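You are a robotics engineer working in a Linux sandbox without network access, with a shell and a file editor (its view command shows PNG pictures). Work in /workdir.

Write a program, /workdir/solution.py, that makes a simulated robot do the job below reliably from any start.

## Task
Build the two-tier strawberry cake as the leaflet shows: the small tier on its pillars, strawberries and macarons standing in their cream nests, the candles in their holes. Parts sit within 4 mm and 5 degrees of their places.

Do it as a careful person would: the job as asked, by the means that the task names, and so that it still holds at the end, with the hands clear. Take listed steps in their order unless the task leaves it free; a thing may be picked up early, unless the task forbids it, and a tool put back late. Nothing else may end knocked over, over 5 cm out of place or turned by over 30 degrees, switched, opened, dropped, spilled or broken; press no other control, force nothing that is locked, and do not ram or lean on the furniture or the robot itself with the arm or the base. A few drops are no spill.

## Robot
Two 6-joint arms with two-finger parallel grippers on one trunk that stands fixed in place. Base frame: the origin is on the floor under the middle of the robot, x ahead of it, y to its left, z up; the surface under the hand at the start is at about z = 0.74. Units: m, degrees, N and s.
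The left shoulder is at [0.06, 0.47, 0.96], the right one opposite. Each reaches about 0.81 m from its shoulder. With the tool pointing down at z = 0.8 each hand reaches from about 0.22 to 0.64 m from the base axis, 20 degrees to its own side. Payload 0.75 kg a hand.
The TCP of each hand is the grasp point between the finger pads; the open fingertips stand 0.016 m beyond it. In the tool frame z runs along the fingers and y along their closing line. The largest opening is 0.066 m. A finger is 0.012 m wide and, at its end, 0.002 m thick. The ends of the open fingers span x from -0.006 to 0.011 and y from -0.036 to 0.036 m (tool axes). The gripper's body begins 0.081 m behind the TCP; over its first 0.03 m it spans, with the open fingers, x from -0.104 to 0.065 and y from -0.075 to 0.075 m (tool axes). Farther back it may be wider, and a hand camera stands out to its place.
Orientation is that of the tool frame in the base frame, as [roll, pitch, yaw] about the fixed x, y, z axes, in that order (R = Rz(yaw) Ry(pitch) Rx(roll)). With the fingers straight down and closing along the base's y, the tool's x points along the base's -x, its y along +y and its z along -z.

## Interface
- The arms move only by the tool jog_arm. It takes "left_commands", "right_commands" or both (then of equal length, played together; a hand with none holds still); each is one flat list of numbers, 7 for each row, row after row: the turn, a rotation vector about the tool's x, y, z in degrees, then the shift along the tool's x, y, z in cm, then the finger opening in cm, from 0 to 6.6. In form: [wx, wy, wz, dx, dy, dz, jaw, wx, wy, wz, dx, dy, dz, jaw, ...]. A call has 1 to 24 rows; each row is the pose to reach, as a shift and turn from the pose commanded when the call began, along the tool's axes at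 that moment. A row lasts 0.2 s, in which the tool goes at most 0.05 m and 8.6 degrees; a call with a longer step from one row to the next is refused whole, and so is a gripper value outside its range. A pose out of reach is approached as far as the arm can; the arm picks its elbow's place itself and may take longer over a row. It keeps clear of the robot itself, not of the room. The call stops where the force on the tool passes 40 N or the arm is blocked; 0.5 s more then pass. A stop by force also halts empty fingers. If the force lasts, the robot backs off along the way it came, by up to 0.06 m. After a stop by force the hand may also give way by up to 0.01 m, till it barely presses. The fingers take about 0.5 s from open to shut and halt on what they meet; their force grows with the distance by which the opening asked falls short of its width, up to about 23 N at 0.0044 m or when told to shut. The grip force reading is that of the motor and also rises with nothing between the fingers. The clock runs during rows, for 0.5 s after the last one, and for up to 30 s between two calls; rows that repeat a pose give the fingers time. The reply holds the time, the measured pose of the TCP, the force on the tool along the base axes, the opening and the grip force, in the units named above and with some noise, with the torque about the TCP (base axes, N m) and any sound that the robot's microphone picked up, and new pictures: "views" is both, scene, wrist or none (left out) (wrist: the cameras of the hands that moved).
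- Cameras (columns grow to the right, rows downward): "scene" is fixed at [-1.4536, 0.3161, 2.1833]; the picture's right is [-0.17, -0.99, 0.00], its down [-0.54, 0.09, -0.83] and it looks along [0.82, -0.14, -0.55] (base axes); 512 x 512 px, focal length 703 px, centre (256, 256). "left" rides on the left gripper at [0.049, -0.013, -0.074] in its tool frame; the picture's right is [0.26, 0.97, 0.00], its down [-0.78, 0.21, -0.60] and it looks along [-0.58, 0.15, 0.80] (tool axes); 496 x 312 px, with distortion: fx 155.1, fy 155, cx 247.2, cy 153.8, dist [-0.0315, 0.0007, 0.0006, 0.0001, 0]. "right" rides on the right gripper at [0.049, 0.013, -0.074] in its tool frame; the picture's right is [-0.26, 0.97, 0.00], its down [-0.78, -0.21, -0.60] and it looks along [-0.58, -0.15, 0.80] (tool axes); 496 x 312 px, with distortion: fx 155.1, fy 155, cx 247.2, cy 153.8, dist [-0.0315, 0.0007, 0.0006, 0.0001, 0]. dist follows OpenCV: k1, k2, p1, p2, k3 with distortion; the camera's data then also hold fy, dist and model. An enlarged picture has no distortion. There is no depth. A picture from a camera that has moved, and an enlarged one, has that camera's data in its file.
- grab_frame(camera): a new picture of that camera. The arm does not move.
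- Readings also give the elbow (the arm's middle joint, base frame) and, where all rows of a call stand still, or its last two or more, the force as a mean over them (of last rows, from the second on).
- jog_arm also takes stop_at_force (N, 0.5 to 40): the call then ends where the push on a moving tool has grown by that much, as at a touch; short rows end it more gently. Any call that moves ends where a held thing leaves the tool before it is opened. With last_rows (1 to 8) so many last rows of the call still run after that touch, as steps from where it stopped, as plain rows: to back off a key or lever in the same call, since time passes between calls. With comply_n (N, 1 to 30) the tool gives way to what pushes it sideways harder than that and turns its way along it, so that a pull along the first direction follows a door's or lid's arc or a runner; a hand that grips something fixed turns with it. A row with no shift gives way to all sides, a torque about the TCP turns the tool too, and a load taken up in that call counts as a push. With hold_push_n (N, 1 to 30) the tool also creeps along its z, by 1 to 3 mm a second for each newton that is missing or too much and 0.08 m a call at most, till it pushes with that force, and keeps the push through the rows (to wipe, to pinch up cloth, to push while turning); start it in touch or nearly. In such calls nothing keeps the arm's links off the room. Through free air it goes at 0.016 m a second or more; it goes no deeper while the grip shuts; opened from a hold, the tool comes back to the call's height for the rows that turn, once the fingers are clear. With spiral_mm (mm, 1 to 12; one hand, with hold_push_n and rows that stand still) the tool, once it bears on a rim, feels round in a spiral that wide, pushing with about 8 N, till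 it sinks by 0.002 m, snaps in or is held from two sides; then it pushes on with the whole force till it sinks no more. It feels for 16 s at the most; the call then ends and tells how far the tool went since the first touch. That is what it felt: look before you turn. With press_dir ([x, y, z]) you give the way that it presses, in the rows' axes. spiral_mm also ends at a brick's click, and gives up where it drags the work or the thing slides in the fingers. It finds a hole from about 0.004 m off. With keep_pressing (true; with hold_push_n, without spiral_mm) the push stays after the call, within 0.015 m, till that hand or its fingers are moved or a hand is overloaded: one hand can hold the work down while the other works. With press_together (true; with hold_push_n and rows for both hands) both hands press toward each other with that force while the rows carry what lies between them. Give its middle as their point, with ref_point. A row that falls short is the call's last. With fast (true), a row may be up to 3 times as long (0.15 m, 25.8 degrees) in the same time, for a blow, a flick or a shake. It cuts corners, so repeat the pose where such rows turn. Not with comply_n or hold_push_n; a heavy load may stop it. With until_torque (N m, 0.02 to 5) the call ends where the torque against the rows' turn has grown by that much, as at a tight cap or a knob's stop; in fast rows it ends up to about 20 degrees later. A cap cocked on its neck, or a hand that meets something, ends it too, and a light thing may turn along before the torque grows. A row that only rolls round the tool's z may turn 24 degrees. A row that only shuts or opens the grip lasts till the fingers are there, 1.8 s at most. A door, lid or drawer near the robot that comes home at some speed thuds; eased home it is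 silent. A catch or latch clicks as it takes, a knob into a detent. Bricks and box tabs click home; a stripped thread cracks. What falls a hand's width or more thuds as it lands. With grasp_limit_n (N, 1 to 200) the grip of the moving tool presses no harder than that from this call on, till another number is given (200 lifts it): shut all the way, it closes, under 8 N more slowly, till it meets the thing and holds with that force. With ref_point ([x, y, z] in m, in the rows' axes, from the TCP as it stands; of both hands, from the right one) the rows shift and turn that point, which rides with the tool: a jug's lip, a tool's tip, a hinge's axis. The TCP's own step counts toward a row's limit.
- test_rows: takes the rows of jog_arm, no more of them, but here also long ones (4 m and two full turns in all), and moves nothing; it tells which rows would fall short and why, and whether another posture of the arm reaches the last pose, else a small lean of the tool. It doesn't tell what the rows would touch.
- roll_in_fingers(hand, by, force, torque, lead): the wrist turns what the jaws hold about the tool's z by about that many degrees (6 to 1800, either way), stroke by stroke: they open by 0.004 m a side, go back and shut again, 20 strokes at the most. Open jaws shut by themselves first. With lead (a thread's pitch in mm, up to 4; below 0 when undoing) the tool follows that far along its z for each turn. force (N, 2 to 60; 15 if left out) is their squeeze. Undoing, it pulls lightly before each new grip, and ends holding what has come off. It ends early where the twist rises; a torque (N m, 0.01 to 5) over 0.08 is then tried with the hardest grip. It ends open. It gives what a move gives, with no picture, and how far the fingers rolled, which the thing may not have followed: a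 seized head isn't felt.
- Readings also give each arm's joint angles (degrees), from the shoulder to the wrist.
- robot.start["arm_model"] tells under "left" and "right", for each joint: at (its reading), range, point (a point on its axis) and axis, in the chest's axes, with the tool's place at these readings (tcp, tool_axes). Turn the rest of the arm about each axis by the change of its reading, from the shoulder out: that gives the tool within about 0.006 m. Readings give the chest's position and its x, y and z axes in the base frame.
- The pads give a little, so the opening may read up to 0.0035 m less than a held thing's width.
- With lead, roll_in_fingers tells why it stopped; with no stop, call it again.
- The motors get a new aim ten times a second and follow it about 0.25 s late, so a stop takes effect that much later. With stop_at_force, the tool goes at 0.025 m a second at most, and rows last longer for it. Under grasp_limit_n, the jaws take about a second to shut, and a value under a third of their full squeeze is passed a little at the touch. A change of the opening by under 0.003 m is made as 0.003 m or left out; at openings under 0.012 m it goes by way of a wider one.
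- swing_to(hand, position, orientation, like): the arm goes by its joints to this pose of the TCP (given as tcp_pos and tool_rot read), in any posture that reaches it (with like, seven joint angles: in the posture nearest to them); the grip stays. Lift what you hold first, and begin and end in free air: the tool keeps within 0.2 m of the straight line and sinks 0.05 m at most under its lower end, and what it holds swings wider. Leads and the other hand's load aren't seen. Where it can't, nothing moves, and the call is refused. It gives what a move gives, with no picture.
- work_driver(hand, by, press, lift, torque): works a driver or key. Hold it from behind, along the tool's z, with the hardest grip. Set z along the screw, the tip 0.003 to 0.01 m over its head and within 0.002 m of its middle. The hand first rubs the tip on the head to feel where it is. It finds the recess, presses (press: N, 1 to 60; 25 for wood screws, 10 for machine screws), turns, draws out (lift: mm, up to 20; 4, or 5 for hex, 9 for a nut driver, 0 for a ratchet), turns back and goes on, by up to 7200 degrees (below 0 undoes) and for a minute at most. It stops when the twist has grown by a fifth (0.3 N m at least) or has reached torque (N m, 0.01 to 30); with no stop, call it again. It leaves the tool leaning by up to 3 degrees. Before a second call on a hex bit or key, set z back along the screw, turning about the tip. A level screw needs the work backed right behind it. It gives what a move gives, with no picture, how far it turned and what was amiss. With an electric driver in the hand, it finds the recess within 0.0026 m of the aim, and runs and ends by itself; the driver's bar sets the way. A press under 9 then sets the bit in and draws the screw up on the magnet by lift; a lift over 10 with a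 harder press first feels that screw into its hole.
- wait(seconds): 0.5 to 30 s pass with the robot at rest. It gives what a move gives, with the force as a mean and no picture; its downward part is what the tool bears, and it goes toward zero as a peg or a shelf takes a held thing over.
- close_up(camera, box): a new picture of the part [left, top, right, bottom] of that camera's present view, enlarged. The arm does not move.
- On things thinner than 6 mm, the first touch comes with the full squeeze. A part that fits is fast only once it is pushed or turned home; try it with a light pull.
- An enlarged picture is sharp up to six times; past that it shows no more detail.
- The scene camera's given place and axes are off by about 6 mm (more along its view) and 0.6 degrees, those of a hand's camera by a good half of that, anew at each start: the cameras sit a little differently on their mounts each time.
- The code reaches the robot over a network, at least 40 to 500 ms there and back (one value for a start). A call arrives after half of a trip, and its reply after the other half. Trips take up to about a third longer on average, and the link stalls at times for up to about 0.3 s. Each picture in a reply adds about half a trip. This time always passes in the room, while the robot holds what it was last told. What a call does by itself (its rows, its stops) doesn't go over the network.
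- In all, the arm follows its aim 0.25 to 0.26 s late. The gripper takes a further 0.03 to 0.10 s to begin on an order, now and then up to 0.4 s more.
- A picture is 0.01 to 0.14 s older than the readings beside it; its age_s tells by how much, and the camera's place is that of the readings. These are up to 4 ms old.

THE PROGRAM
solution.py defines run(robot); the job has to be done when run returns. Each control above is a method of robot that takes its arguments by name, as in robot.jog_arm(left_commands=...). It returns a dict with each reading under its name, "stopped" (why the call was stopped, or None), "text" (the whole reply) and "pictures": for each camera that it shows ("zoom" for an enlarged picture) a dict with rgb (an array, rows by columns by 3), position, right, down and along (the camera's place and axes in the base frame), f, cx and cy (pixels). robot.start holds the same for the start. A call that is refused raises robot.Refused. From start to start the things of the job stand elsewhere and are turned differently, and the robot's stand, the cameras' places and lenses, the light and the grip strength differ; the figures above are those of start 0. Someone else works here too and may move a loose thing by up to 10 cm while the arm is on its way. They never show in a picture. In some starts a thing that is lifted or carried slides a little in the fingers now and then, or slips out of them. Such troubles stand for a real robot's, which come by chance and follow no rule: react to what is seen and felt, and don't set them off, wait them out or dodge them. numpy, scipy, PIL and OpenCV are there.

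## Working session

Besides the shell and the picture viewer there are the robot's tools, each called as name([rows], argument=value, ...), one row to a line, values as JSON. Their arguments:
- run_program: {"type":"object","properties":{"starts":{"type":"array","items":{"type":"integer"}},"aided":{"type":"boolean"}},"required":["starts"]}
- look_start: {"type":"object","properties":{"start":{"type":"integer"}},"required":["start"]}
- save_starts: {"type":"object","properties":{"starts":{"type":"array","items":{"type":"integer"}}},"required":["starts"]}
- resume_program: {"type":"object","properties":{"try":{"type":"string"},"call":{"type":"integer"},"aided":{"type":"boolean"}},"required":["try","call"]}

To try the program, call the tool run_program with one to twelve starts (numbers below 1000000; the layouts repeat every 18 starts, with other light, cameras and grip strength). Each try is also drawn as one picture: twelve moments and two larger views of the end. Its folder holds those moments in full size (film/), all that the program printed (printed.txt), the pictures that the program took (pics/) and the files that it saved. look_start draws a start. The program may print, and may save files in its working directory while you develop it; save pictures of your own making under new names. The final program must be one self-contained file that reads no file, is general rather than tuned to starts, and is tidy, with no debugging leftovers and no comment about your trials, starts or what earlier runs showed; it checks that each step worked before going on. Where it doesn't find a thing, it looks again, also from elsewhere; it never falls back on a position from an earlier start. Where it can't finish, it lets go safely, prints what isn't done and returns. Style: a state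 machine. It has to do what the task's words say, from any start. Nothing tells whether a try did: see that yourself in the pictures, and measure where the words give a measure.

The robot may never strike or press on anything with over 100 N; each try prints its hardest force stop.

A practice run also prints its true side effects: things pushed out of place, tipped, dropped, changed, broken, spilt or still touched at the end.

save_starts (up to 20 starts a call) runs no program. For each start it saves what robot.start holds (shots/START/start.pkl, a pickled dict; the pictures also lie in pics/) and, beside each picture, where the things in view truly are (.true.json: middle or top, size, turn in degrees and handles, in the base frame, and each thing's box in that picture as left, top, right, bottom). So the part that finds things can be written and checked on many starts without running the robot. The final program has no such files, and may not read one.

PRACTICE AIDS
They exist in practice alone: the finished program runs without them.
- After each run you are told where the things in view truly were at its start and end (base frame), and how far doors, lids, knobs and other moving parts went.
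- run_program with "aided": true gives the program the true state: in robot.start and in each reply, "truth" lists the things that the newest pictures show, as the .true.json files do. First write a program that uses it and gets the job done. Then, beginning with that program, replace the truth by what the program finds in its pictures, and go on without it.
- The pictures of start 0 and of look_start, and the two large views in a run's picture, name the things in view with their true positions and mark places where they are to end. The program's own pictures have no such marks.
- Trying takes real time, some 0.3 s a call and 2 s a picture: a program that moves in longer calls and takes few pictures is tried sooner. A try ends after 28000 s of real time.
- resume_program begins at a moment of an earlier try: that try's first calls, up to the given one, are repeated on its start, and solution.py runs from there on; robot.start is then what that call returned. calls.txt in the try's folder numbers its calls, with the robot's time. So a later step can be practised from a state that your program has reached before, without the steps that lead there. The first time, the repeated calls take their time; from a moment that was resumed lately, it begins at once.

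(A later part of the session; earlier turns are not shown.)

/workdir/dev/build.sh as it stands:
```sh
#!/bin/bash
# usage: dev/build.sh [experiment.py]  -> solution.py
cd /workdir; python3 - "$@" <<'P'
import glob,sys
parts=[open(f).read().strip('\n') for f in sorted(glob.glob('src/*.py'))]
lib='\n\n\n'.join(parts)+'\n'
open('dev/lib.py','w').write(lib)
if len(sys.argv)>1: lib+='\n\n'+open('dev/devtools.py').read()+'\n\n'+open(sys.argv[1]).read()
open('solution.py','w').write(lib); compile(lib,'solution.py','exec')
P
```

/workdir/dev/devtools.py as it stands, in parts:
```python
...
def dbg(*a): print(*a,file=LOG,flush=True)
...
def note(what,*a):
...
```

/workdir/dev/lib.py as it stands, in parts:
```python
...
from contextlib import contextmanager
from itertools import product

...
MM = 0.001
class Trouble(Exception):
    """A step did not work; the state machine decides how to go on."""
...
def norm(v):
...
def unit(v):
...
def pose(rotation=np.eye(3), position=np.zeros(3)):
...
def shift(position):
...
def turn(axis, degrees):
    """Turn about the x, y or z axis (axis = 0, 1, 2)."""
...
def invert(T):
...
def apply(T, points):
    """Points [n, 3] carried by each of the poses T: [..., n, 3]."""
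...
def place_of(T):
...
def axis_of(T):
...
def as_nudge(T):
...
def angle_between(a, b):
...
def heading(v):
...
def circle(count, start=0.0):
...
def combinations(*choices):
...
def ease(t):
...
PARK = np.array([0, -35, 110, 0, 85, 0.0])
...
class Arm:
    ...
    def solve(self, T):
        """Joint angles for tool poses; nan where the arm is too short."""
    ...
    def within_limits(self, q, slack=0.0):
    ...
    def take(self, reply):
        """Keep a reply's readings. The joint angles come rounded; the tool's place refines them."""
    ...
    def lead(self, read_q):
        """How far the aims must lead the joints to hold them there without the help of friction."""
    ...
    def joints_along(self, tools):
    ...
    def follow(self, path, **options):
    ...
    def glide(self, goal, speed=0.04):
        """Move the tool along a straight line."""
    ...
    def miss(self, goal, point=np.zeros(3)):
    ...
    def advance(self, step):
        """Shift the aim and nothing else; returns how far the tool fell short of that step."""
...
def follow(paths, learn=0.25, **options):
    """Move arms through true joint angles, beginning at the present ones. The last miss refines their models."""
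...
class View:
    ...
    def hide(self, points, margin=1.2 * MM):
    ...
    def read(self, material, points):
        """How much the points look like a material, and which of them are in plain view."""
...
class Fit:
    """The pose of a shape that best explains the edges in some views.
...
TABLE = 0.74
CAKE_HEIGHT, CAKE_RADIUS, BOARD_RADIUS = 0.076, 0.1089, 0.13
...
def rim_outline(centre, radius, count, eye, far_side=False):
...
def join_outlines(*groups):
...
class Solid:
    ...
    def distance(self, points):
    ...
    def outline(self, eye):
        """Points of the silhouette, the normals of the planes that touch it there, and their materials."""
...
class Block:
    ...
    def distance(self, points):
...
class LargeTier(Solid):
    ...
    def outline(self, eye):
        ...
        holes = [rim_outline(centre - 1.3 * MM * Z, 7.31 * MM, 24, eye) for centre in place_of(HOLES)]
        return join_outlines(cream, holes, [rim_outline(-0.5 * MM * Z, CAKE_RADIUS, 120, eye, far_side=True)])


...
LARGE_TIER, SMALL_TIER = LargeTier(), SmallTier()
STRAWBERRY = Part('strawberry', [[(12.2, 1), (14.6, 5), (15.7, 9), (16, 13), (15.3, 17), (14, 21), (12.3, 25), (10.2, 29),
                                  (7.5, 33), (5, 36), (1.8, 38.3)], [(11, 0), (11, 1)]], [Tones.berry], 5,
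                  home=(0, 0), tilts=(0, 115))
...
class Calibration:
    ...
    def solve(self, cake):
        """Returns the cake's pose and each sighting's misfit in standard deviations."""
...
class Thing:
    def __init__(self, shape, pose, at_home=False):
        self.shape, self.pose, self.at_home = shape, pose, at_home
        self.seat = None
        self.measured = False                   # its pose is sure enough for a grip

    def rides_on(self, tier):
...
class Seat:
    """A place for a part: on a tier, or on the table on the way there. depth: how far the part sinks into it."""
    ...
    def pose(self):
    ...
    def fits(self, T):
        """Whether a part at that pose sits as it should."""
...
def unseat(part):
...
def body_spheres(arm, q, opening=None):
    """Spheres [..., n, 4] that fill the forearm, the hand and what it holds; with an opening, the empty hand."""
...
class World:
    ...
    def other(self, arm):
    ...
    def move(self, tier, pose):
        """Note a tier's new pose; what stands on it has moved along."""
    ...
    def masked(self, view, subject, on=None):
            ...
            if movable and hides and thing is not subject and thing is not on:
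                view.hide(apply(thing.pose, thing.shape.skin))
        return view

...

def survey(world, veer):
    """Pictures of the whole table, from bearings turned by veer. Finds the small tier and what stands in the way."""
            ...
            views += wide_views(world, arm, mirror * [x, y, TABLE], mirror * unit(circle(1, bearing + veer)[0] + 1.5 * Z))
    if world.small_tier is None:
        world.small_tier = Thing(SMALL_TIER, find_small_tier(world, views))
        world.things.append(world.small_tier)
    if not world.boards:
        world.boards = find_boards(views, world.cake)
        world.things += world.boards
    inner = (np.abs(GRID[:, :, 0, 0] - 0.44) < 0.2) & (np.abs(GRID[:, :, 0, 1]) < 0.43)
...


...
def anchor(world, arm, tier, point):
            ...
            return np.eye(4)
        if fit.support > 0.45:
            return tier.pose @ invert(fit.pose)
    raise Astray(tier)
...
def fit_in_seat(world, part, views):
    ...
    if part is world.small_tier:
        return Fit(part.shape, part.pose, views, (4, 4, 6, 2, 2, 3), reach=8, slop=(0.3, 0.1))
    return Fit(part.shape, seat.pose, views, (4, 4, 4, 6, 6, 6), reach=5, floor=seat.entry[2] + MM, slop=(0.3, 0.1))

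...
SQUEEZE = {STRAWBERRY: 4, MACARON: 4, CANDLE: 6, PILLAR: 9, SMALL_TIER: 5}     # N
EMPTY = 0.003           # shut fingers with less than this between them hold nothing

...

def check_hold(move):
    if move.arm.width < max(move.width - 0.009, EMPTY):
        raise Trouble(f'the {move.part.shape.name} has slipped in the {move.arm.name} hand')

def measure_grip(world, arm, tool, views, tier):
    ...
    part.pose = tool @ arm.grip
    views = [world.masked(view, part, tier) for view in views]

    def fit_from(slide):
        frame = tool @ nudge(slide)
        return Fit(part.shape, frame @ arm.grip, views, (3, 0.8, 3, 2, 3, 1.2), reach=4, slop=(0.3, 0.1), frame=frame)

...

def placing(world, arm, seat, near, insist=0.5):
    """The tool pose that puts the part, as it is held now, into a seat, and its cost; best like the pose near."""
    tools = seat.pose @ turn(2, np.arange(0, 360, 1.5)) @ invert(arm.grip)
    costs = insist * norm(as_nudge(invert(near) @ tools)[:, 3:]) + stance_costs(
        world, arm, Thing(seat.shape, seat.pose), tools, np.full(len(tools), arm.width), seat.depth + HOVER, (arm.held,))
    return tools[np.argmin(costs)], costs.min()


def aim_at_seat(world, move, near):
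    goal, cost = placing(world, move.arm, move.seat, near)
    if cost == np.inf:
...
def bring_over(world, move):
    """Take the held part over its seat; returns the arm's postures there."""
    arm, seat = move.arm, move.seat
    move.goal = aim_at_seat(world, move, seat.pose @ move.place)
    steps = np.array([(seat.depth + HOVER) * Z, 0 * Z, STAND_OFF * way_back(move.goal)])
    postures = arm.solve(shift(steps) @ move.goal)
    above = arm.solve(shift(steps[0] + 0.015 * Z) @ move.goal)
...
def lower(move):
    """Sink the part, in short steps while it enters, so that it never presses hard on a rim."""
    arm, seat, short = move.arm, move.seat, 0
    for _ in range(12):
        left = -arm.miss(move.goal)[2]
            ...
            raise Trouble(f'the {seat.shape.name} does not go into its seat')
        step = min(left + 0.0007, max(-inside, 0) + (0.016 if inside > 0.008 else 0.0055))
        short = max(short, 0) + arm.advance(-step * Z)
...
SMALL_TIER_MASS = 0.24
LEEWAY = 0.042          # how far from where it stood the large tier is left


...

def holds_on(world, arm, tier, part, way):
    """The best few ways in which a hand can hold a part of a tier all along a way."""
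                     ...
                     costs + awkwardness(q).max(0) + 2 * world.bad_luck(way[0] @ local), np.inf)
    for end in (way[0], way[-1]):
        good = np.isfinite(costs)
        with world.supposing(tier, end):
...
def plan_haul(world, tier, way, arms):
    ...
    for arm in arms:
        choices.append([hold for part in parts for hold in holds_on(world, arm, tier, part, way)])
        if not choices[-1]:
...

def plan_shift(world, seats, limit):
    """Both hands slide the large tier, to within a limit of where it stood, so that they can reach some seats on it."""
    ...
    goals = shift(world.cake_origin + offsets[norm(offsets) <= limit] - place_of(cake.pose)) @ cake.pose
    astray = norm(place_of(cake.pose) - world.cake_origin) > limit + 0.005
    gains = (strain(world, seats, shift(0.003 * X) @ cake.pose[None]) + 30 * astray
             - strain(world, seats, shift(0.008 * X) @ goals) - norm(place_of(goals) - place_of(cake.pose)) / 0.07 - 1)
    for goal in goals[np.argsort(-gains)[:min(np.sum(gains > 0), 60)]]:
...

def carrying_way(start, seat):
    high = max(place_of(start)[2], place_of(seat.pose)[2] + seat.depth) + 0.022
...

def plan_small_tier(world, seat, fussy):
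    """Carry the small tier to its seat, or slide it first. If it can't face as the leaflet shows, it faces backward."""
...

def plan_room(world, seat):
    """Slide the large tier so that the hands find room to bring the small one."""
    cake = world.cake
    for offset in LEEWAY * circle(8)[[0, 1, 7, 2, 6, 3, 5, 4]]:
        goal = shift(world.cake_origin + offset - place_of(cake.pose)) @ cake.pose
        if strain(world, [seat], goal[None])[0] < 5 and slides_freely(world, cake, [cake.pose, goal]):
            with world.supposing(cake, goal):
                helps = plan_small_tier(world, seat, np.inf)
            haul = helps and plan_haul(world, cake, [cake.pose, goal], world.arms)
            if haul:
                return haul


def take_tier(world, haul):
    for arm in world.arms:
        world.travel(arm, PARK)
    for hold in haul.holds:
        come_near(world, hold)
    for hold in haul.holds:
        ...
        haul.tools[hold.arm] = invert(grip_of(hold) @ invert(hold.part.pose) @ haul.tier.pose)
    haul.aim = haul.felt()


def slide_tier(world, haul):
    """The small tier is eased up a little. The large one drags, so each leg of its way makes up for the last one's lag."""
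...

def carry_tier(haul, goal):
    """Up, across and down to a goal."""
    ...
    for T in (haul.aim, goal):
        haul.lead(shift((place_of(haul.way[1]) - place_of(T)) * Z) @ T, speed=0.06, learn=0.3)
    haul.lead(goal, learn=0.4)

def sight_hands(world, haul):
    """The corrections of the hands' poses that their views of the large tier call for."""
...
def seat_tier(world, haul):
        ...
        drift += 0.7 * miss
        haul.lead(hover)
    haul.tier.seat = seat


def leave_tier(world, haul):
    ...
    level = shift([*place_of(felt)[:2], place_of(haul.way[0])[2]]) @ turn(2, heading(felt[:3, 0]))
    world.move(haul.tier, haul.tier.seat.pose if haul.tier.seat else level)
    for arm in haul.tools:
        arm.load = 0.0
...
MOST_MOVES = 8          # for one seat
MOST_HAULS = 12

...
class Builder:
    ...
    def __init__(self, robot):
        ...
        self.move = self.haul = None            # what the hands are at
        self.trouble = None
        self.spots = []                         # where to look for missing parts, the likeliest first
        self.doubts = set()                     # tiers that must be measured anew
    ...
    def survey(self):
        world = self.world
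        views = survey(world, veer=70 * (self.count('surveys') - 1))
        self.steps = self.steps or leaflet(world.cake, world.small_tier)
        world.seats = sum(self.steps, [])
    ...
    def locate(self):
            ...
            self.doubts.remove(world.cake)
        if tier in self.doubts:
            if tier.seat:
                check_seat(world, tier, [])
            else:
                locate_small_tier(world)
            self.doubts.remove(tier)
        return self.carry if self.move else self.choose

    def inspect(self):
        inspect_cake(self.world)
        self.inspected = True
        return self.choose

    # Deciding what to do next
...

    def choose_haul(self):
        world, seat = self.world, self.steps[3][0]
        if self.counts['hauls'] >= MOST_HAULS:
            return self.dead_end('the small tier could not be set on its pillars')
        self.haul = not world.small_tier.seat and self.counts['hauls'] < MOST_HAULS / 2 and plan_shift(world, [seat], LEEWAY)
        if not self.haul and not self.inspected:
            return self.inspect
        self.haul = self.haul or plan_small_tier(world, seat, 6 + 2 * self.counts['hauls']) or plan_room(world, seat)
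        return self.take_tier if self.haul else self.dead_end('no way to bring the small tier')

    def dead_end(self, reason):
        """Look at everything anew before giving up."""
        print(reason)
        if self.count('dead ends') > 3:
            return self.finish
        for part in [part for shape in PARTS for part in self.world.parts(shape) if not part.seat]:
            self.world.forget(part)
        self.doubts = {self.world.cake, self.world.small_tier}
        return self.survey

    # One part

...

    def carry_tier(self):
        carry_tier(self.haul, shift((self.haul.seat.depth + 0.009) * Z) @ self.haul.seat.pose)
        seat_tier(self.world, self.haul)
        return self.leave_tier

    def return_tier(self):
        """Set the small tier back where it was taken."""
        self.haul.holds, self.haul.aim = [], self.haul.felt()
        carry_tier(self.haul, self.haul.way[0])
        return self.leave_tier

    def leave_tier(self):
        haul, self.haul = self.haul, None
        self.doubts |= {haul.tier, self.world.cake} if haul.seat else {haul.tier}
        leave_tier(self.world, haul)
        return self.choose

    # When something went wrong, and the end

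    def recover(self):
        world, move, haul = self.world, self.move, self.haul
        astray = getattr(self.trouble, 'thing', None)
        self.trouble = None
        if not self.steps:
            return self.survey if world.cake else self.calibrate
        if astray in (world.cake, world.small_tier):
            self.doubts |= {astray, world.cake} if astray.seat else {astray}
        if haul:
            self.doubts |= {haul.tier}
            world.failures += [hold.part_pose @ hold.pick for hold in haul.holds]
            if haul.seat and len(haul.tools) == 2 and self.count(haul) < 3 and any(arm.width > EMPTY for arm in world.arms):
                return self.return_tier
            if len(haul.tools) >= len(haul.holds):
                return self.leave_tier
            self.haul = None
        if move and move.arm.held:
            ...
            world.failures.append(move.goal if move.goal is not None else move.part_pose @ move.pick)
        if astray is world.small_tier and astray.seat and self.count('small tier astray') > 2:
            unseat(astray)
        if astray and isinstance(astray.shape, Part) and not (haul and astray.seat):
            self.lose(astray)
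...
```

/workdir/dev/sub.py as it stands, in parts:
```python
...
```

```bash
cd /workdir; ls runs/045_start6 | grep -v cp_; cat > dev/t34.py <<'E'
from off import *
import glob
for d in sorted(glob.glob('/workdir/runs/0[23][0-9]_*')):
    try:
        run,st=d.split('/')[-1].split('_start'); cs=[c for c in calls(int(run),st) if c[3].get('truth')]
        P=[t['centre'] for c in cs for t in c[3]['truth'] if 'large' in t['name']]
        if P and norm(np.subtract(P[0],P[-1]))>.02: print(d[-12:],P[0],P[-1])
    except Exception as e: pass
E
cd dev; timeout 250 python3 t34.py
cat > t35.py <<'E'
from off import *
import lib
for run,st,cp,n,armname in ((45,7,'290',315,0),(45,15,'357',377,0),(45,6,'625',632,0)):
    b=restore(run,st,cp); w=b.world; lib.note=lambda *a:None
    s=b.choose(); m=b.move; a=m.arm
    g=[e for e in fits(run,st,'grip',int(cp),n)]
    r=[c for c in calls(run,st,int(cp),n) if c[1]=='jog_arm'][-1][3]; a.take(r)
    a.held=m.part; a.grip=invert(a.tool)@g[-1][3] if g else invert(m.pick)
    print(st,m.part.shape.name,a.width,m.width,as_nudge(m.pick@a.grip)[:3],place_of(a.grip)*1000,place_of(invert(m.pick))*1000)
    tools=m.seat.pose@turn(2,np.arange(0,360,1.5))@invert(a.grip); wd=np.full(len(tools),a.width); back=way_back(tools)
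    q=a.solve(tools); ok=a.within_limits(q); print(' reach',ok.sum())
    sp=body_spheres(a,q[ok],wd[ok]+SPARE); th=Thing(m.seat.shape,m.seat.pose)
    print(' clear',w.clearance(sp,ignore=(m.part,)).max()*1000,'own',(th.distance(sp[...,:3])-sp[...,3]).min(-1).max()*1000, 'cost',placing(w,a,m.seat,tools[0])[1])
E
timeout 200 python3 t35.py
```

```text
calls.txt
dbg.txt
film
film.png
log.pkl
pics
printed.txt
solution.py
s/039_start0 [0.545, 0.018, 0.781] [0.505, 0.031, 0.781]
7 strawberry 0.0302 0.029300000000000003 [ 0.05 -0.73  0.69] [ 9.64  0.61 29.07] [10.27  0.   29.55]
 reach 0Traceback (most recent call last):
  File "/workdir/dev/t35.py", line 13, in <module>
    print(' clear',w.clearance(sp,ignore=(m.part,)).max()*1000,'own',(th.distance(sp[...,:3])-sp[...,3]).min(-1).max()*1000, 'cost',placing(w,a,m.seat,tools[0])[1])
                   ~~~~~~~~~~~~~~~~~~~~~~~~~~~~~~~~~~~~^^
    return umr_maximum(a, axis, None, out, keepdims, initial, where)
ValueError: zero-size array to reduction operation maximum which has no identity
```

```bash
cd /workdir; dev/p.sh 7 290 all 316 | cut -c1-120; dev/p.sh 15 357 all 377 | cut -c1-120;  cd dev; sed -i "s/^    tools=m.seat/    print(' tilts',angle_between(axis_of(a.grip),-Z),angle_between(axis_of(m.pick),-Z),'q',a.solve(m.seat.pose@m.place),a.solve(shift(.021*Z)@m.seat.pose@m.place))\n&/; s/^    sp=body/    if not ok.any(): continue\n&/" t35.py; timeout 200 python3 t35.py
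```

```text
 [290] found strawberry (454,410,767) home err 1
MOVE [290] t599 strawberry left c1.0 (454,410,767) -> (528,7,822) tilt 22/22
 [292] near sup 0.85 [68] [58] [-0.2 -0.  -0.2  0.4  1.1  0.3]
 [296] take [0.4 0.1 0.1]
 [297] width 0.0302 0.0293
 [304] anchor left sup 0.82 [164] [134] [ 0.3 -0.3 -0.5 -0.1 -0.1 -0.1]
 [306] anchor right sup 0.64 [338] [217] [ 0.2  0.7  0.1  0.3  0.1 -0. ]
 [306] grip sup 0.87 [52 35] [44 32] [ 0.3 -0.2  0.6 -2.  -1.6  0.4]
 [306] line [  0.5   1.  -38.2] 2.6155
 [313] anchor left sup 0.79 [140] [110] [ 0.3 -0.3 -0.5 -0.1 -0.3 -0.1]
 [315] anchor right sup 0.63 [308] [194] [ 0.3  0.9  0.2  0.4 -0.  -0.1]
 [315] grip sup 0.77 [50 34] [33 32] [ 0.7  0.1 -0.5  0.3 -3.7 -0.1]
TROUBLE [315] insert the strawberry cannot be set down there as it is held ['insert', 'line_up', 'aim_at_seat']
>recover [315] t663
>recover_held [315] t663
TROUBLE [316] carry the strawberry cannot be set down there as it is held ['carry', 'bring_over', 'aim_at_seat']
>recover [316] t667
>recover_held [316] t667
 [357] found strawberry (694,245,759) home err 1
MOVE [357] t705 strawberry left c4.2 (694,245,759) -> (333,-165,821) tilt 38/37
 [362] near sup 0.96 [71] [68] [-1.   0.   0.2 -1.2 -0.7 -0.1]
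 [366] take [-0.5  0.5  0.1]
 [367] width 0.0304 0.0293
 [375] anchor left sup 0.80 [145] [116] [ 0.3 -0.3  0.2  0.1 -0.7  0.1]
 [377] anchor right sup 0.73 [150] [109] [ 0.7  0.4  0.2  0.1 -0.  -0. ]
 [377] grip sup 0.82 [56 35] [44 31] [ 0.1 -0.8  0.2 -1.5 -2.8 -0.1]
TROUBLE [377] insert the strawberry cannot be set down there as it is held ['insert', 'line_up', 'aim_at_seat']
>recover [377] t758
>recover_held [377] t758
7 strawberry 0.0302 0.029300000000000003 [ 0.05 -0.73  0.69] [ 9.64  0.61 29.07] [10.27  0.   29.55]
 tilts 17.603556401052 22.500000000000004 q [44.68 56.81 41.52 -0.06 59.17  0.14] [44.68 55.86 39.33 -0.05 62.31  0.14]
 reach 0
15 strawberry 0.0304 0.029300000000000003 [-0.39  0.82 -0.45] [15.23  0.76 27.13] [14.57  0.   27.07]
 tilts 35.62286312957564 37.50000000000001 q [ 74.23  65.87  28.98 -29.95  60.54  54.8 ] [ 74.23  65.09  26.51 -29.1   63.37  52.99]
 reach 47
 clear 1.100000000000002 own 5.777777777777778 cost 59.83729099263667
6 macaron 0.0191 0.02 [0. 0. 0.] [ 3. -0. 13.] [ 3. -0. 13.]
 tilts 90.00000000000001 90.00000000000001 q [ 34.64  62.59  39.01  44.33  59.9  -75.46] [ 34.64  61.05  37.99  43.34  61.74 -73.44]
 reach 26
 clear 5.111846143562101 own 6.00306582875629 cost 21.591912160009336
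```

```bash
cd /workdir; dev/p.sh 6 625 all 632 | cut -c1-120; cd dev; cat > t36.py <<'E'
from off import *
import lib
b=restore(45,6,'625'); w=b.world; lib.note=lambda *a:None
s=b.choose(); m=b.move; a=m.arm
m.part_pose=fits(45,6,'near',625,632)[-1][3]
r=[c for c in calls(45,6,625,631) if c[1]=='jog_arm'][-1][3]; a.take(r)
a.held=m.part; a.grip=grip_of(m); print(as_nudge(invert(m.pick@a.grip)), as_nudge(a.grip@m.pick))
tools=m.seat.pose@turn(2,np.arange(0,360,1.5))@invert(a.grip); wd=np.full(len(tools),a.width); back=way_back(tools)
q=a.solve(tools); ok=a.within_limits(q); print(' reach',ok.sum())
sp=body_spheres(a,q[ok],wd[ok]+SPARE); print(w.clearance(sp,ignore=(m.part,))*1000, angle_between(axis_of(tools[ok]),-Z), q[ok][:,2])
print(a.solve(shift(STAND_OFF*back[ok])@tools[ok])[:,2],a.solve(shift(.021*Z)@tools[ok])[:,2])
E
timeout 200 python3 t36.py
```

```text
[ 4.09  1.99  0.05 -0.32 -0.25  0.62] [-1.81  0.   -4.14  0.25 -0.62  0.32]
 reach 25
[-20.8  -20.17 -19.6  -19.55 -18.53 -17.82 -17.15 -16.47 -15.52 -15.13 -14.11 -13.03 -12.01 -11.2   -9.2   -7.2   -5.7   -4.2   -2.69  -1.15   0.48   0.58   0.6    0.63   0.66] [75.88 74.38 72.88 71.38 69.88 68.38 66.88 65.38 63.88 62.38 60.88 59.38 57.88 56.38 54.88 53.38 51.88 50.38 48.88 47.38 45.88 44.38 42.88 41.38 39.88] [53.06 53.09 53.05 52.94 52.78 52.55 52.26 51.9  51.47 50.97 50.41 49.77 49.06 48.27 47.39 46.43 45.38 44.22 42.96 41.57 40.05 38.37 36.5  34.4  32.01]
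[61.28 61.09 60.83 60.52 60.16 59.73 59.24 58.69 58.08 57.4  56.66 55.84 54.96 54.   52.96 51.84 50.63 49.32 47.91 46.38 44.73 42.92 40.95 38.77 36.34] [54.33 54.25 54.11 53.91 53.65 53.32 52.93 52.48 51.96 51.37 50.71 49.98 49.17 48.28 47.31 46.25 45.09 43.82 42.43 40.92 39.25 37.41 35.35 33.02 30.33]
```

```bash
cd /workdir; for s in 3 6 12; do grep -B3 "does not go" runs/045_start$s/dbg.txt | grep -E "line|lower |TROUBLE" | cut -c1-75; done; python3 - <<'E'
import re,glob,numpy as np,collections
L=collections.defaultdict(list);S=collections.defaultdict(list);C=collections.defaultdict(list)
for f in glob.glob('/workdir/runs/045_*/dbg.txt'):
    nm=None
    for l in open(f):
        if l.startswith('MOVE'): nm=l.split()[3]; L[nm].append(0); first=True
        if '] line [' in l: L[nm][-1]+=1; first=True
        m=re.match(r' \[\d+\] lower (\S+) (\S+) \[(.*)\]',l)
        if m and first: S[nm].append([float(m[2]),np.hypot(*[float(x) for x in m[3].split()[:2]])]); first=False
for k in L: print(k,np.bincount(L[k]),'first short',np.percentile(np.array(S[k])[:,0],[10,50,90,100]).round(1),'lat',np.percentile(np.array(S[k])[:,1],[50,90,100]).round(1))
E
```

```text
 [321] line [  0.   -0.3 -14. ] 0.6235
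 [322] lower 12.4299 5.3236 [-1.6  0.4 -6.8]
TROUBLE [322] insert the strawberry does not go into its seat ['insert', 'l
 [765] line [  0.5   0.2 -14.9] 0.7339
 [766] lower 13.428 4.9184 [-1.4  0.8 -6.4]
TROUBLE [766] insert the macaron does not go into its seat ['insert', 'lowe
 [978] line [ -0.   -0.3 -26.8] 0.1586
 [979] lower 14.3382 4.2784 [ -0.9  -0.  -16.8]
TROUBLE [979] insert the candle does not go into its seat ['insert', 'lower
 [325] line [ -0.5  -0.6 -11.7] 2.5778
 [326] lower 9.999 4.777 [-1.  -0.2 -6.3]
TROUBLE [326] insert the strawberry does not go into its seat ['insert', 'l
 [447] line [ -0.8   0.1 -16.4] 0.6818
 [448] lower 14.9251 4.0122 [-1.7  1.5 -5.5]
TROUBLE [448] insert the strawberry does not go into its seat ['insert', 'l
 [247] line [  1.1   0.5 -57. ] 1.0011
 [248] lower 12.4577 6.6774 [ -1.5  -1.7 -51.2]
TROUBLE [248] insert the pillar does not go into its seat ['insert', 'lower
 [806] line [ -0.1  -1.2 -14.1] 0.7013
 [807] lower 12.5782 4.5431 [-1.2  0.9 -6. ]
TROUBLE [807] insert the macaron does not go into its seat ['insert', 'lowe
 [1276] line [ -0.3  -0.1 -25.4] 0.1882
 [1277] lower 12.9394 4.1803 [ -1.3   0.5 -16.7]
TROUBLE [1277] insert the candle does not go into its seat ['insert', 'lowe
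pillar [ 0  0  6 15  2  0  0  1] first short [0.6 2.2 3.6 6.7] lat [1.1 2.2 2.8]
strawberry [1 0 6 7 8 5 4 1 1] first short [-0.5  1.4  3.7  5.3] lat [0.9 1.9 2.6]
macaron [ 0  0 19  7  0  5  1  0  0  1] first short [-0.5  1.7  3.4  4.9] lat [1.1 1.9 2.1]
candle [ 0  0 11  5  2  2] first short [-0.6  1.1  2.6  4.3] lat [1.1 1.5 2.3]
```

```bash
cd /workdir; for s in 1 7 12 6; do grep -hE "anchor.*sup 0\.[0-4]" runs/045_start$s/dbg.txt | cut -c1-70 | sed "s/^/$s/"; done; cd dev; cat > t37.py <<'E'
from off import *
ims=[]
for st in (1,7,12,6):
    import re
    ns=[int(m[1]) for l in open(f'/workdir/runs/045_start{st}/dbg.txt') for m in [re.match(r' \[(\d+)\] anchor \w+ sup 0\.[0-4]\d \[ ?(\d+)',l)] if m and int(m[2])>24]
    for what,n,sh,T,views,g in fits(45,st,'anchor'):
        if n in ns[:1]+ns[-1:][:len(ns)>2]: im=draw(views[0],sh,T); cv2.putText(im,f'{st}:{n}',(5,25),0,1,(255,255,0),2); ims.append(cv2.resize(im,(640,402)))
show(ims[:4],2)
E
timeout 200 python3 t37.py
```

```text
1 [402] anchor left sup 0.41 [236] [97] [ 0.7 -0.   0.1  0.2 -0.3  0.1]
1 [403] anchor left sup 0.39 [237] [92] [ 0.4  0.   0.1  0.2 -0.3  0.2]
1 [421] anchor left sup 0.45 [233] [104] [ 0.9 -0.2 -0.   0.1 -0.4  0.2
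1 [422] anchor left sup 0.45 [231] [104] [ 1.2 -0.3  0.   0.1 -0.5  0.1
1 [426] anchor left sup 0.49 [228] [111] [ 1.  -0.3  0.   0.1 -0.5  0.1
1 [430] anchor left sup 0.44 [227] [101] [ 0.8 -0.1 -0.1  0.1 -0.4  0.1
1 [431] anchor left sup 0.46 [228] [106] [ 1.1 -0.1 -0.   0.1 -0.5  0.1
1 [435] anchor left sup 0.46 [229] [105] [ 0.8 -0.  -0.1  0.1 -0.4  0.2
7 [702] anchor right sup 0.40 [93] [37] [-0.1  1.3  0.1  0.5  0.2  0.1]
7 [703] anchor right sup 0.44 [93] [41] [-0.1  1.6 -0.1  0.5  0.1  0.1]
7 [1175] anchor left sup 0.49 [47] [23] [ 1.5  1.4  0.8 -0.1 -0.5 -0.4]
7 [1188] anchor right sup 0.44 [59] [26] [ 0.3 -1.   0.1 -0.5  0.1 -0.2
7 [1189] anchor right sup 0.45 [62] [28] [ 0.4 -0.8 -0.4 -0.6  0.1 -0. 
12 [904] anchor right sup 0.41 [95] [39] [ 0.9  0.7  0.5  0.5  0.2 -0.4]
12 [905] anchor right sup 0.37 [95] [35] [ 0.9  0.2  0.7  0.5  0.3 -0.4]
6 [557] anchor right sup 0.49 [91] [45] [ 0.4  0.3  1.3  0.4  0.1 -0.5]
```

View /workdir/dev/m.png

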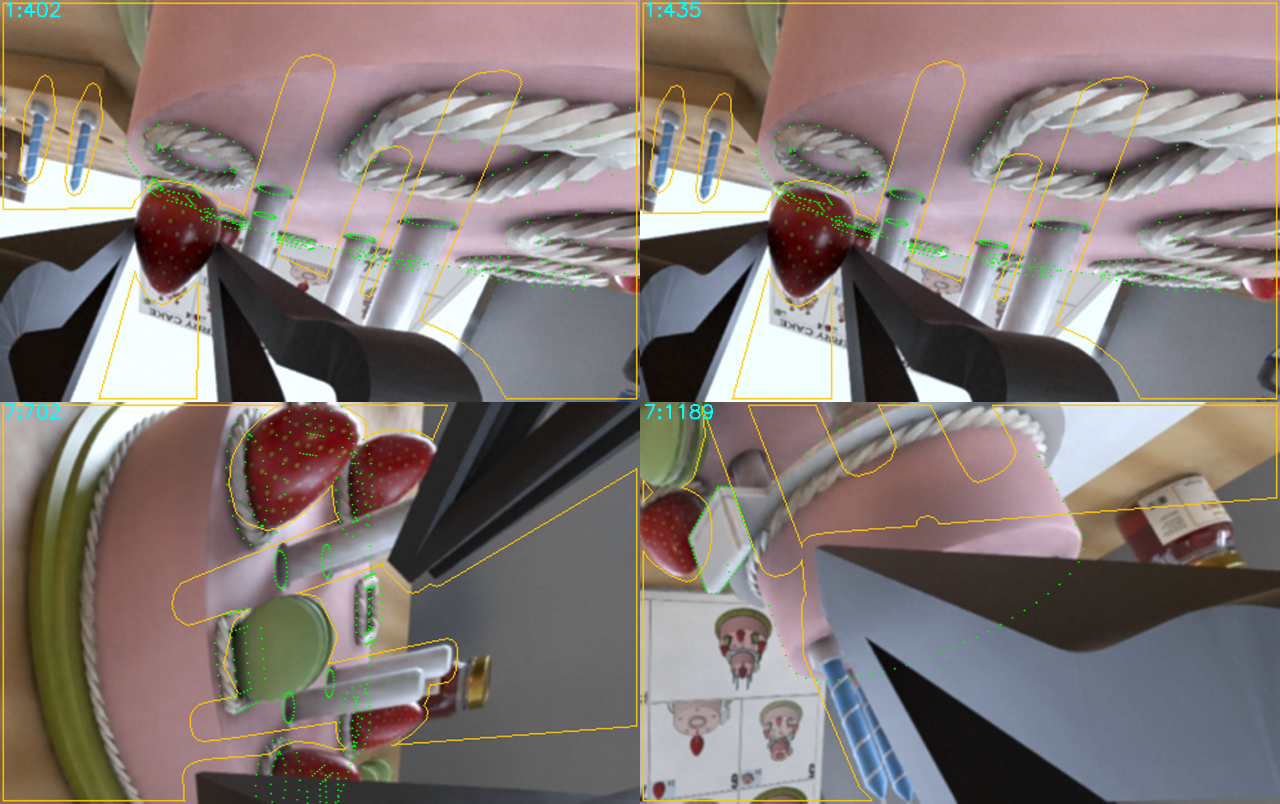

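```bash
cd /workdir; cat > dev/ed.py <<'E'
import sys,re; sys.path.insert(0,'/workdir/dev')
from sub import sub
def cut(n,a,b,new):
    import glob
    f=glob.glob(f'/workdir/src/{n}_*.py')[0]; s=open(f).read(); i=s.index(a); j=s.index(b,i) if b else len(s); open(f,'w').write(s[:i]+new+s[j:])
sub('10','from itertools import product','from itertools import islice, product')
sub('80',"""    arm, seat, short = move.arm, move.seat, 0
""","""    arm, seat = move.arm, move.seat
    short = arm.advance((seat.depth + MM + arm.miss(move.goal)[2]) * Z) - SLACK
    note('rim', (short + SLACK) / MM, arm.miss(move.goal) / MM)
""")
sub('80',"""EMPTY = 0.003 ""","""SLACK = 0.004           # how far the tool may trail when it sets out, with nothing in its way
EMPTY = 0.003 """)
sub('80',"(0.016 if inside > 0.008 else 0.0055)","(0.016 if inside > 0.008 else 0.005)")
sub('80',"""    views = [world.masked(view, part, tier) for view in views]

""","""    views = [world.masked(view, part, tier) for view in views]
    turning = (0.1, 0.1, 0.1) if part.shape is STRAWBERRY else (2, 3, 1.2)      # a strawberry rights itself

""")
sub('80',"views, (3, 0.8, 3, 2, 3, 1.2), reach=4","views, (3, 0.8, 3, *turning), reach=4")
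cut('80','def placing','def aim_at_seat','''def placing(world, arm, seat, near, insist=0.5):
    """The tool pose that puts the part, as it is held now, into a seat, and its cost; best like the pose near."""
    angle, drop = combinations(np.arange(0, 360, 1.5), (0, 2, 4))
    tools = shift(np.outer(drop, MM * Z)) @ seat.pose @ turn(2, angle) @ invert(arm.grip)
    costs = insist * norm(as_nudge(invert(near) @ tools)[:, 3:]) + drop + stance_costs(
        world, arm, Thing(seat.shape, seat.pose), tools, np.full(len(tools), arm.width), seat.depth + HOVER, (arm.held,))
    return tools[np.argmin(costs)], costs.min()


''')
sub('65',"if fit.support > 0.45:\n            return tier.pose","if fit.support > 0.35:\n            return tier.pose")
sub('55',"""                view.hide(apply(thing.pose, thing.shape.skin))
""","""                floor = place_of(thing.seat.tier.pose)[2] if thing.seat else 0
                view.hide(np.maximum(apply(thing.pose, thing.shape.skin), [-np.inf, -np.inf, floor]))
""")
sub('40',"""        return join_outlines(cream, holes, [rim_outline(-0.5 * MM * Z, CAKE_RADIUS, 120, eye, far_side=True)])
""","""        outline = join_outlines(cream, holes, [rim_outline(-0.5 * MM * Z, CAKE_RADIUS, 120, eye, far_side=True)])
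        return [column[(unit(eye - outline[0])[:, 2] > 0.2) | (outline[2] == 2)] for column in outline]
""")
# hauling
sub('85',"""LEEWAY = 0.042          # how far from where it stood the large tier is left
""","""LEEWAY = 0.04           # how far from where it stood the large tier is left
CARRY_HEIGHT = 0.953    # of the small tier's top, clear of the pillars
AXLE = 0.032            # drawn by a handle, the small tier turns about a point this far beyond its middle
HANDLE_HEIGHT = 0.026   # of the grip on a handle, over the table
SPAN = 0.166            # from that grip to the foot of the other handle
""")
sub('85',"""    for end in (way[0], way[-1]):
        good""","""    if alone:
        costs += skid(way, -AXLE * np.outer(np.sign(local[:, 0, 3]), X)) / 0.02
    for end in (way[0], way[-1]):
        good""")
sub('85',"def holds_on(world, arm, tier, part, way):",'''def skid(way, axles):
    """How far some points of a tier go sideways along a way. That twists its handle out of a single hand."""
    path = passing(way, 0.1)
    return np.abs(np.sum(np.diff(apply(path, axles), axis=0) * path[1:, None, :3, 1], -1)).sum(0)


def holds_on(world, arm, tier, part, way, alone):''')
sub('85',"holds_on(world, arm, tier, part, way)])","holds_on(world, arm, tier, part, way, len(arms) == 1)])")
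sub('85',"""    astray = norm(place_of(cake.pose) - world.cake_origin) > limit + 0.005
    gains = (strain(world, seats, shift(0.003 * X) @ cake.pose[None]) + 30 * astray
""","""    gains = (strain(world, seats, shift(0.003 * X) @ cake.pose[None]) + 30 * is_beyond(world, limit)
""")
sub('85',"def plan_shift(",'''def is_beyond(world, limit):
    return norm(place_of(world.cake.pose) - world.cake_origin) > limit + 0.005


def plan_shift(''')
cut('85','def carrying_way','def plan_small_tier','''def at_height(T, height):
    return shift((height - place_of(T)[2]) * Z) @ T


def plan_carry(world, seat):
    tier = world.small_tier
    way = [tier.pose, at_height(tier.pose, CARRY_HEIGHT), at_height(seat.pose, CARRY_HEIGHT), seat.pose]
    haul = (seat.tier or sliding_gap(world, tier, seat.pose) > 0.008) and plan_haul(world, tier, way, world.arms)
    if haul:
        haul.seat = seat
        return haul


def table_poses(world, yaws):
    """Free poses of the small tier on the table before the robot, and how near each is to other things."""
    x, y, yaw = combinations(np.arange(0.25, 0.5, 0.015), np.arange(-0.34, 0.35, 0.02), yaws)
    poses = shift(np.column_stack([x, y, 0 * x + TABLE - SMALL_TIER.foot])) @ turn(2, yaw)
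    gaps = sliding_gap(world, world.small_tier, poses)
    return poses[gaps > 0.012], gaps[gaps > 0.012]


def takeoffs(world, seat, sliding):
    """Carries of the small tier to a seat from other places on the table, the likeliest first."""
    tier = world.small_tier
    poses, gaps = table_poses(world, heading(seat.pose[:3, 0]) + np.arange(-60, 61, 15))
    reach = np.max([norm(apply(poses, [0.16 * X, -0.16 * X]) - arm.shoulder).min(1) for arm in world.arms], 0)
    steps = place_of(poses) - place_of(tier.pose)
    past_cake = world.cake.distance(tier.middle + np.multiply.outer(np.linspace(0, 1, 8), steps)).min(0) < 0.03
    costs = (sliding * (norm(steps) + past_cake) + 5 * np.maximum(reach - 0.6, 0) + 3 * np.maximum(0.03 - gaps, 0)
             + angle_between(poses[:, :3, 0], seat.pose[:3, 0]) / 1000 + world.random.uniform(0, 0.03, len(poses)))
    for start in poses[np.argsort(costs)[:60]]:
        with world.supposing(tier, start):
            carry = plan_carry(world, seat)
        if carry:
            yield carry


def sliding_ways(world, start, goal):
    """First those of a trailer (turn, go straight, turn), then any with a detour."""
    for axle, backward in product(shift(np.outer([AXLE, -AXLE], X)), (0, 180)):
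        ends = place_of(np.array([start, goal]) @ axle)
        yield [start, *shift(ends) @ turn(2, heading(ends[1] - ends[0]) + backward) @ invert(axle), goal]
    angle = heading((goal @ invert(start))[:3, 0])
    for attempt in range(60):
        detour = np.append(world.random.normal(0, min(attempt // 2, 12) / 250, 2), 0)
        share = world.random.uniform(0, 1) if attempt > 1 else 0.5
        whole = angle - 360 * np.sign(angle) * (attempt % 2 and abs(angle) > 130)
        middle = shift((place_of(goal) - place_of(start)) / 2 + detour) @ start
        yield [start, middle @ turn(2, np.clip(share * whole, -170, 170)), goal]


def plan_slide(world, seat):
    """One hand slides the small tier to where both can take it to a seat."""
    tier, best = world.small_tier, None
    for carry in islice(takeoffs(world, seat, sliding=True), 12):
        if carry.cost < cost_of(best) > 6:
            ways = (way for way in sliding_ways(world, tier.pose, carry.way[0]) if slides_freely(world, tier, way))
            slides = (plan_haul(world, tier, way, [nearest_arm(world, tier.middle)]) for way in ways)
            for slide in islice(filter(None, slides), 5):
                slide.cost = slide.cost / 2 + carry.cost
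                best = min(best, slide, key=cost_of)
    return best


''')
cut('85','def plan_room','def take_tier','''def plan_room(world, seat):
    """Slide the large tier so that the hands find room to take the small one. Returns that haul, and where the small
    tier is to go then: to its seat, or to a place on the table if the large one has to come back first."""
    cake = world.cake
    stages = [Seat(SMALL_TIER, None, carry.way[0], 0) for carry in islice(takeoffs(world, seat, sliding=False), 8)]
    stages.sort(key=lambda stage: -sliding_gap(world, world.small_tier, stage.pose))
    for distance, target in [(LEEWAY, seat), *product((0.08, 0.11, 0.14), stages[:2])]:
        for offset in distance * circle(8)[[0, 1, 7, 2, 6, 3, 5, 4]]:
            goal = shift(world.cake_origin + offset - place_of(cake.pose)) @ cake.pose
            haul = (strain(world, [seat], goal[None])[0] < 5 and slides_freely(world, cake, [cake.pose, goal])
                    and plan_haul(world, cake, [cake.pose, goal], world.arms))
            with world.supposing(cake, shift(-0.15 * offset) @ goal):
                if haul and plan_small_tier(world, target, np.inf):
                    return haul, target
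    return None, seat


''')
sub('85',"haul.lead(shift((place_of(haul.way[1]) - place_of(T)) * Z) @ T, speed","haul.lead(at_height(T, CARRY_HEIGHT), speed")
sub('85',"""        haul.lead(hover)
    haul.tier.seat = seat
""","""        haul.lead(hover)
""")
sub('85',"def sight_hands(",'''def lay_down(world, haul, arm):
    """The small tier hangs from one hand: stand it on its other handle and tip it flat, where it was if it leans there."""
    tool, goal = haul.tools[arm], haul.way[0]
    haul.tools = {arm: tool}
    world.travel(world.other(arm), PARK)
    offset = place_of(invert(goal) @ arm.tool) - place_of(tool)
    leans = norm(offset[:2]) < 0.02 and offset[2] < 0.11
    first = np.arcsin((offset[2] + HANDLE_HEIGHT) / SPAN) if leans else np.pi / 2
    tilts = first - ease(np.linspace(0, 1, 20)) * max(first - 0.6, 0)
    inward = np.outer((np.cos(first) if leans else 1) - np.cos(tilts), -np.sign(tool[0, 3]) * X)
    arc = shift(SPAN * (inward + np.outer(np.sin(tilts), Z)) - HANDLE_HEIGHT * Z) @ tool
    if not leans:
        arm.load = SMALL_TIER_MASS
        goal = hang_over_table(world, arm, np.array([tool, arc[-1], arc[10], arc[0]]))
        arm.glide(goal @ arc[0], speed=0.03)
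    arm.load = SMALL_TIER_MASS / 2
    arm.follow(arm.joints_along(goal @ arc))
    arm.glide(goal @ tool, speed=0.03)
    haul.way = [goal]


def hang_over_table(world, arm, tools):
    """Take the hanging tier over a free place where the hand can have those poses in its frame; returns that place."""
    poses, gaps = table_poses(world, np.arange(0, 360, 15))
    gaps = np.minimum(gaps, sliding_gap(world, world.small_tier, poses @ shift(-0.04 * np.sign(tools[0, 0, 3]) * X)))
    q = arm.solve(poses[:, None] @ tools)
    good = arm.within_limits(q).all(1) & (gaps > 0.012)
    poses, gaps, q = poses[good], gaps[good], q[good]
    costs = norm(q[:, -1] - arm.q) / 100 + awkwardness(q).max(1) / 2 + 30 * np.maximum(0.04 - gaps, 0)
    for k in np.argsort(costs)[:100]:
        way = passing([arm.tool, *(at_height(T, CARRY_HEIGHT + 0.1) for T in (arm.tool, poses[k] @ tools[-1]))], 0.06)
        if world.room(arm, q[k])[:2].min() > 0.005 and arm.within_limits(arm.solve(way), slack=3).all():
            arm.follow(arm.joints_along(way))
            return poses[k]
    raise Trouble('there is no place to lay the small tier down')


def sight_hands(''')
sub('85',"""    world.move(haul.tier, haul.tier.seat.pose if haul.tier.seat else level)
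""","""    if haul.seat and haul.seat.tier and norm(place_of(felt) - place_of(haul.seat.pose)) < 0.04:
        haul.tier.seat, level = haul.seat, haul.seat.pose
    world.move(haul.tier, level)
""")
# builder
sub('90',"""        self.trouble = None
        self.spots""","""        self.stage = None                       # a place on the table where the small tier is to wait
        self.trouble = None
        self.spots""")
sub('90',"MOST_HAULS = 12","MOST_HAULS = 16")
cut('90','    def choose_haul','    def dead_end','''    def choose_haul(self):
        world, seat = self.world, self.steps[3][0]
        if self.counts['hauls'] >= MOST_HAULS:
            return self.dead_end('the small tier could not be set on its pillars')
        if not (self.stage or world.small_tier.seat) and (is_beyond(world, LEEWAY) or not self.counts['rooms']):
            self.haul = plan_shift(world, [seat], LEEWAY)
        if not (self.haul or self.stage or self.inspected):
            return self.inspect
        self.haul = self.haul or plan_small_tier(world, self.stage or seat, 6 + 2 * self.counts['hauls'])
        if not self.haul:
            self.count('rooms')
            self.haul, target = plan_room(world, seat)
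            self.stage = None if target is seat else target
        return self.take_tier if self.haul else self.dead_end('no way to bring the small tier')

''')
sub('90',"""        self.doubts = {self.world.cake, self.world.small_tier}
        return self.survey
""","""        self.doubts = {self.world.cake, self.world.small_tier}
        self.counts['hauls'] //= 2
        return self.survey
""")
cut('90','    def carry_tier','    # When something','''    def carry_tier(self):
        haul, seat = self.haul, self.haul.seat
        if seat is self.stage:
            carry_tier(haul, seat.pose)
            self.stage = None
        else:
            carry_tier(haul, shift((seat.depth + 0.009) * Z) @ seat.pose)
            seat_tier(self.world, haul)
        return self.leave_tier

    def return_tier(self):
        """Set the small tier down again, with both hands or with the one that still has it."""
        haul = self.haul
        holders = [hold.arm for hold in haul.holds if holds_yet(hold)]
        if len(holders) == 2:
            haul.aim = haul.felt()
            carry_tier(haul, haul.way[0])
        elif holders:
            lay_down(self.world, haul, holders[0])
        return self.leave_tier

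    def leave_tier(self):
        haul, self.haul = self.haul, None
        self.doubts |= {haul.tier, self.world.cake} if haul.seat else {haul.tier}
        leave_tier(self.world, haul)
        return self.choose

''')
sub('90',"""            if haul.seat and len(haul.tools) == 2 and self.count(haul) < 3 and any(arm.width > EMPTY for arm in world.arms):
                return self.return_tier
            if len(haul.tools) >= len(haul.holds):
                return self.leave_tier
""","""            if haul.taken:
                return self.return_tier if haul.seat and self.count(haul) < 4 else self.leave_tier
""")
sub('85',"""        self.seat = None
        self.aim""","""        self.seat = None
        self.taken = False
        self.aim""")
sub('85',"""    haul.aim = haul.felt()


def slide_tier""","""    haul.aim, haul.taken = haul.felt(), True


def slide_tier""")
sub('80',"""def check_hold(move):
    if move.arm.width < max(move.width - 0.009, EMPTY):
""","""def holds_yet(move):
    return move.arm.width > max(move.width - 0.009, EMPTY)


def check_hold(move):
    if not holds_yet(move):
""")
# a small tier that is hard to find
sub('65',"""        return Fit(part.shape, part.pose, views, (4, 4, 6, 2, 2, 3), reach=8, slop=(0.3, 0.1))
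""","""        guesses = [part.pose, *shift(0.012 * circle(6) + 0.008 * Z) @ seat.pose]
        return max((Fit(part.shape, guess, views, (6, 6, 6, 4, 4, 4), reach=8, slop=(0.3, 0.1)) for guess in guesses),
                   key=lambda fit: fit.support - fit.moved)
""")
sub('65',"def survey(world, veer):","def survey(world, veer, seek_tier):")
sub('65',"""    if world.small_tier is None:
        world.small_tier = Thing(SMALL_TIER, find_small_tier(world, views))
        world.things.append(world.small_tier)
""","""    if world.small_tier is None:
        world.small_tier = Thing(SMALL_TIER, find_small_tier(world, views))
        world.things.append(world.small_tier)
    elif seek_tier:
        world.small_tier.pose = find_small_tier(world, views)
""")
sub('90',"""        views = survey(world, veer=70 * (self.count('surveys') - 1))
""","""        lost = world.small_tier in self.doubts and not world.small_tier.seat
        views = survey(world, 70 * (self.count('surveys') - 1), seek_tier=lost)
""")
sub('90',"""        if tier in self.doubts:
            if tier.seat:
                check_seat(world, tier, [])
            else:
                locate_small_tier(world)
            self.doubts.remove(tier)
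""","""        if tier in self.doubts:
            misses = self.count('looks for the small tier') - 1
            if misses > 1:
                unseat(tier)
            if misses % 3 == 2 and not self.move:
                return self.dead_end('the small tier is lost')
            if tier.seat:
                check_seat(world, tier, [])
            else:
                locate_small_tier(world)
            self.doubts.remove(tier)
            del self.counts['looks for the small tier']
""")
sub('90',"""        if astray is world.small_tier and astray.seat and self.count('small tier astray') > 2:
            unseat(astray)
""","")
E
python3 dev/ed.py; dev/build.sh; cat > dev/t38.py <<'E'
from off import *
import lib
lib.note=lambda *a:None
def D(T): return '(%d,%d,%d°)'%(T[0,3]*1000,T[1,3]*1000,heading(T[:3,0]))
def H(h): return h and (h.tier.shape.name,round(h.cost,1),*[D(T) for T in h.way],[(x.arm.name,round(angle_between(axis_of(x.part_pose@x.pick),-Z))) for x in h.holds])
for st,cp in ((15,778),(12,1021),(1,834),(6,783),(3,835),(7,851)):
    b=restore(45,st,str(cp)); w=b.world; b.stage=None; seat=b.steps[3][0]; b.inspected=True
    for k in range(7):
        t=time.time(); b.haul=None; s=b.choose_haul(); h=b.haul; print(st,'%.0fs'%(time.time()-t),H(h),b.stage and D(b.stage.pose))
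        if not h or h.seat is seat: break
        w.move(h.tier,h.way[-1])
        if h.seat: b.stage=None
E
cd dev; timeout 550 python3 t38.py
```

```text
no way to bring the small tier
15 41s None None
12 4s ('small tier', np.float64(4.9), '(359,-267,157°)', '(409,-304,-51°)', '(336,-213,-51°)', '(325,-219,-75°)', [('right', 0)]) None
12 0s ('small tier', np.float64(2.7), '(325,-219,-75°)', '(325,-219,-75°)', '(481,-47,-90°)', '(481,-47,-90°)', [('left', 30), ('right', 45)]) None
1 3s ('small tier', np.float64(4.4), '(375,-363,-150°)', '(421,-374,-55°)', '(311,-214,-55°)', '(295,-219,-86°)', [('right', 0)]) None
1 0s ('small tier', np.float64(2.7), '(295,-219,-86°)', '(295,-219,-86°)', '(501,-66,-86°)', '(501,-66,-86°)', [('left', 38), ('right', 30)]) None
6 3s ('small tier', np.float64(5.5), '(440,-303,-156°)', '(438,-331,150°)', '(359,-286,150°)', '(325,-239,-78°)', [('right', 0)]) None
6 0s ('small tier', np.float64(4.4), '(325,-239,-78°)', '(325,-239,-78°)', '(446,-6,-93°)', '(446,-6,-93°)', [('left', 30), ('right', 38)]) None
3 1s ('large tier', np.float64(0.5), '(513,-22,3°)', '(526,-20,3°)', [('left', 45), ('right', 30)]) None
3 3s ('small tier', np.float64(3.8), '(347,-293,-117°)', '(383,-289,-48°)', '(314,-211,-48°)', '(295,-219,-86°)', [('right', 0)]) None
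3 0s ('small tier', np.float64(2.7), '(295,-219,-86°)', '(295,-219,-86°)', '(526,-20,-86°)', '(526,-20,-86°)', [('left', 38), ('right', 30)]) None
7 3s ('small tier', np.float64(3.4), '(347,-232,-47°)', '(348,-231,-45°)', '(328,-210,-45°)', '(310,-219,-82°)', [('right', 15)]) None
7 0s ('small tier', np.float64(3.0), '(310,-219,-82°)', '(310,-219,-82°)', '(460,58,-82°)', '(460,58,-82°)', [('left', 30), ('right', 45)]) None
```

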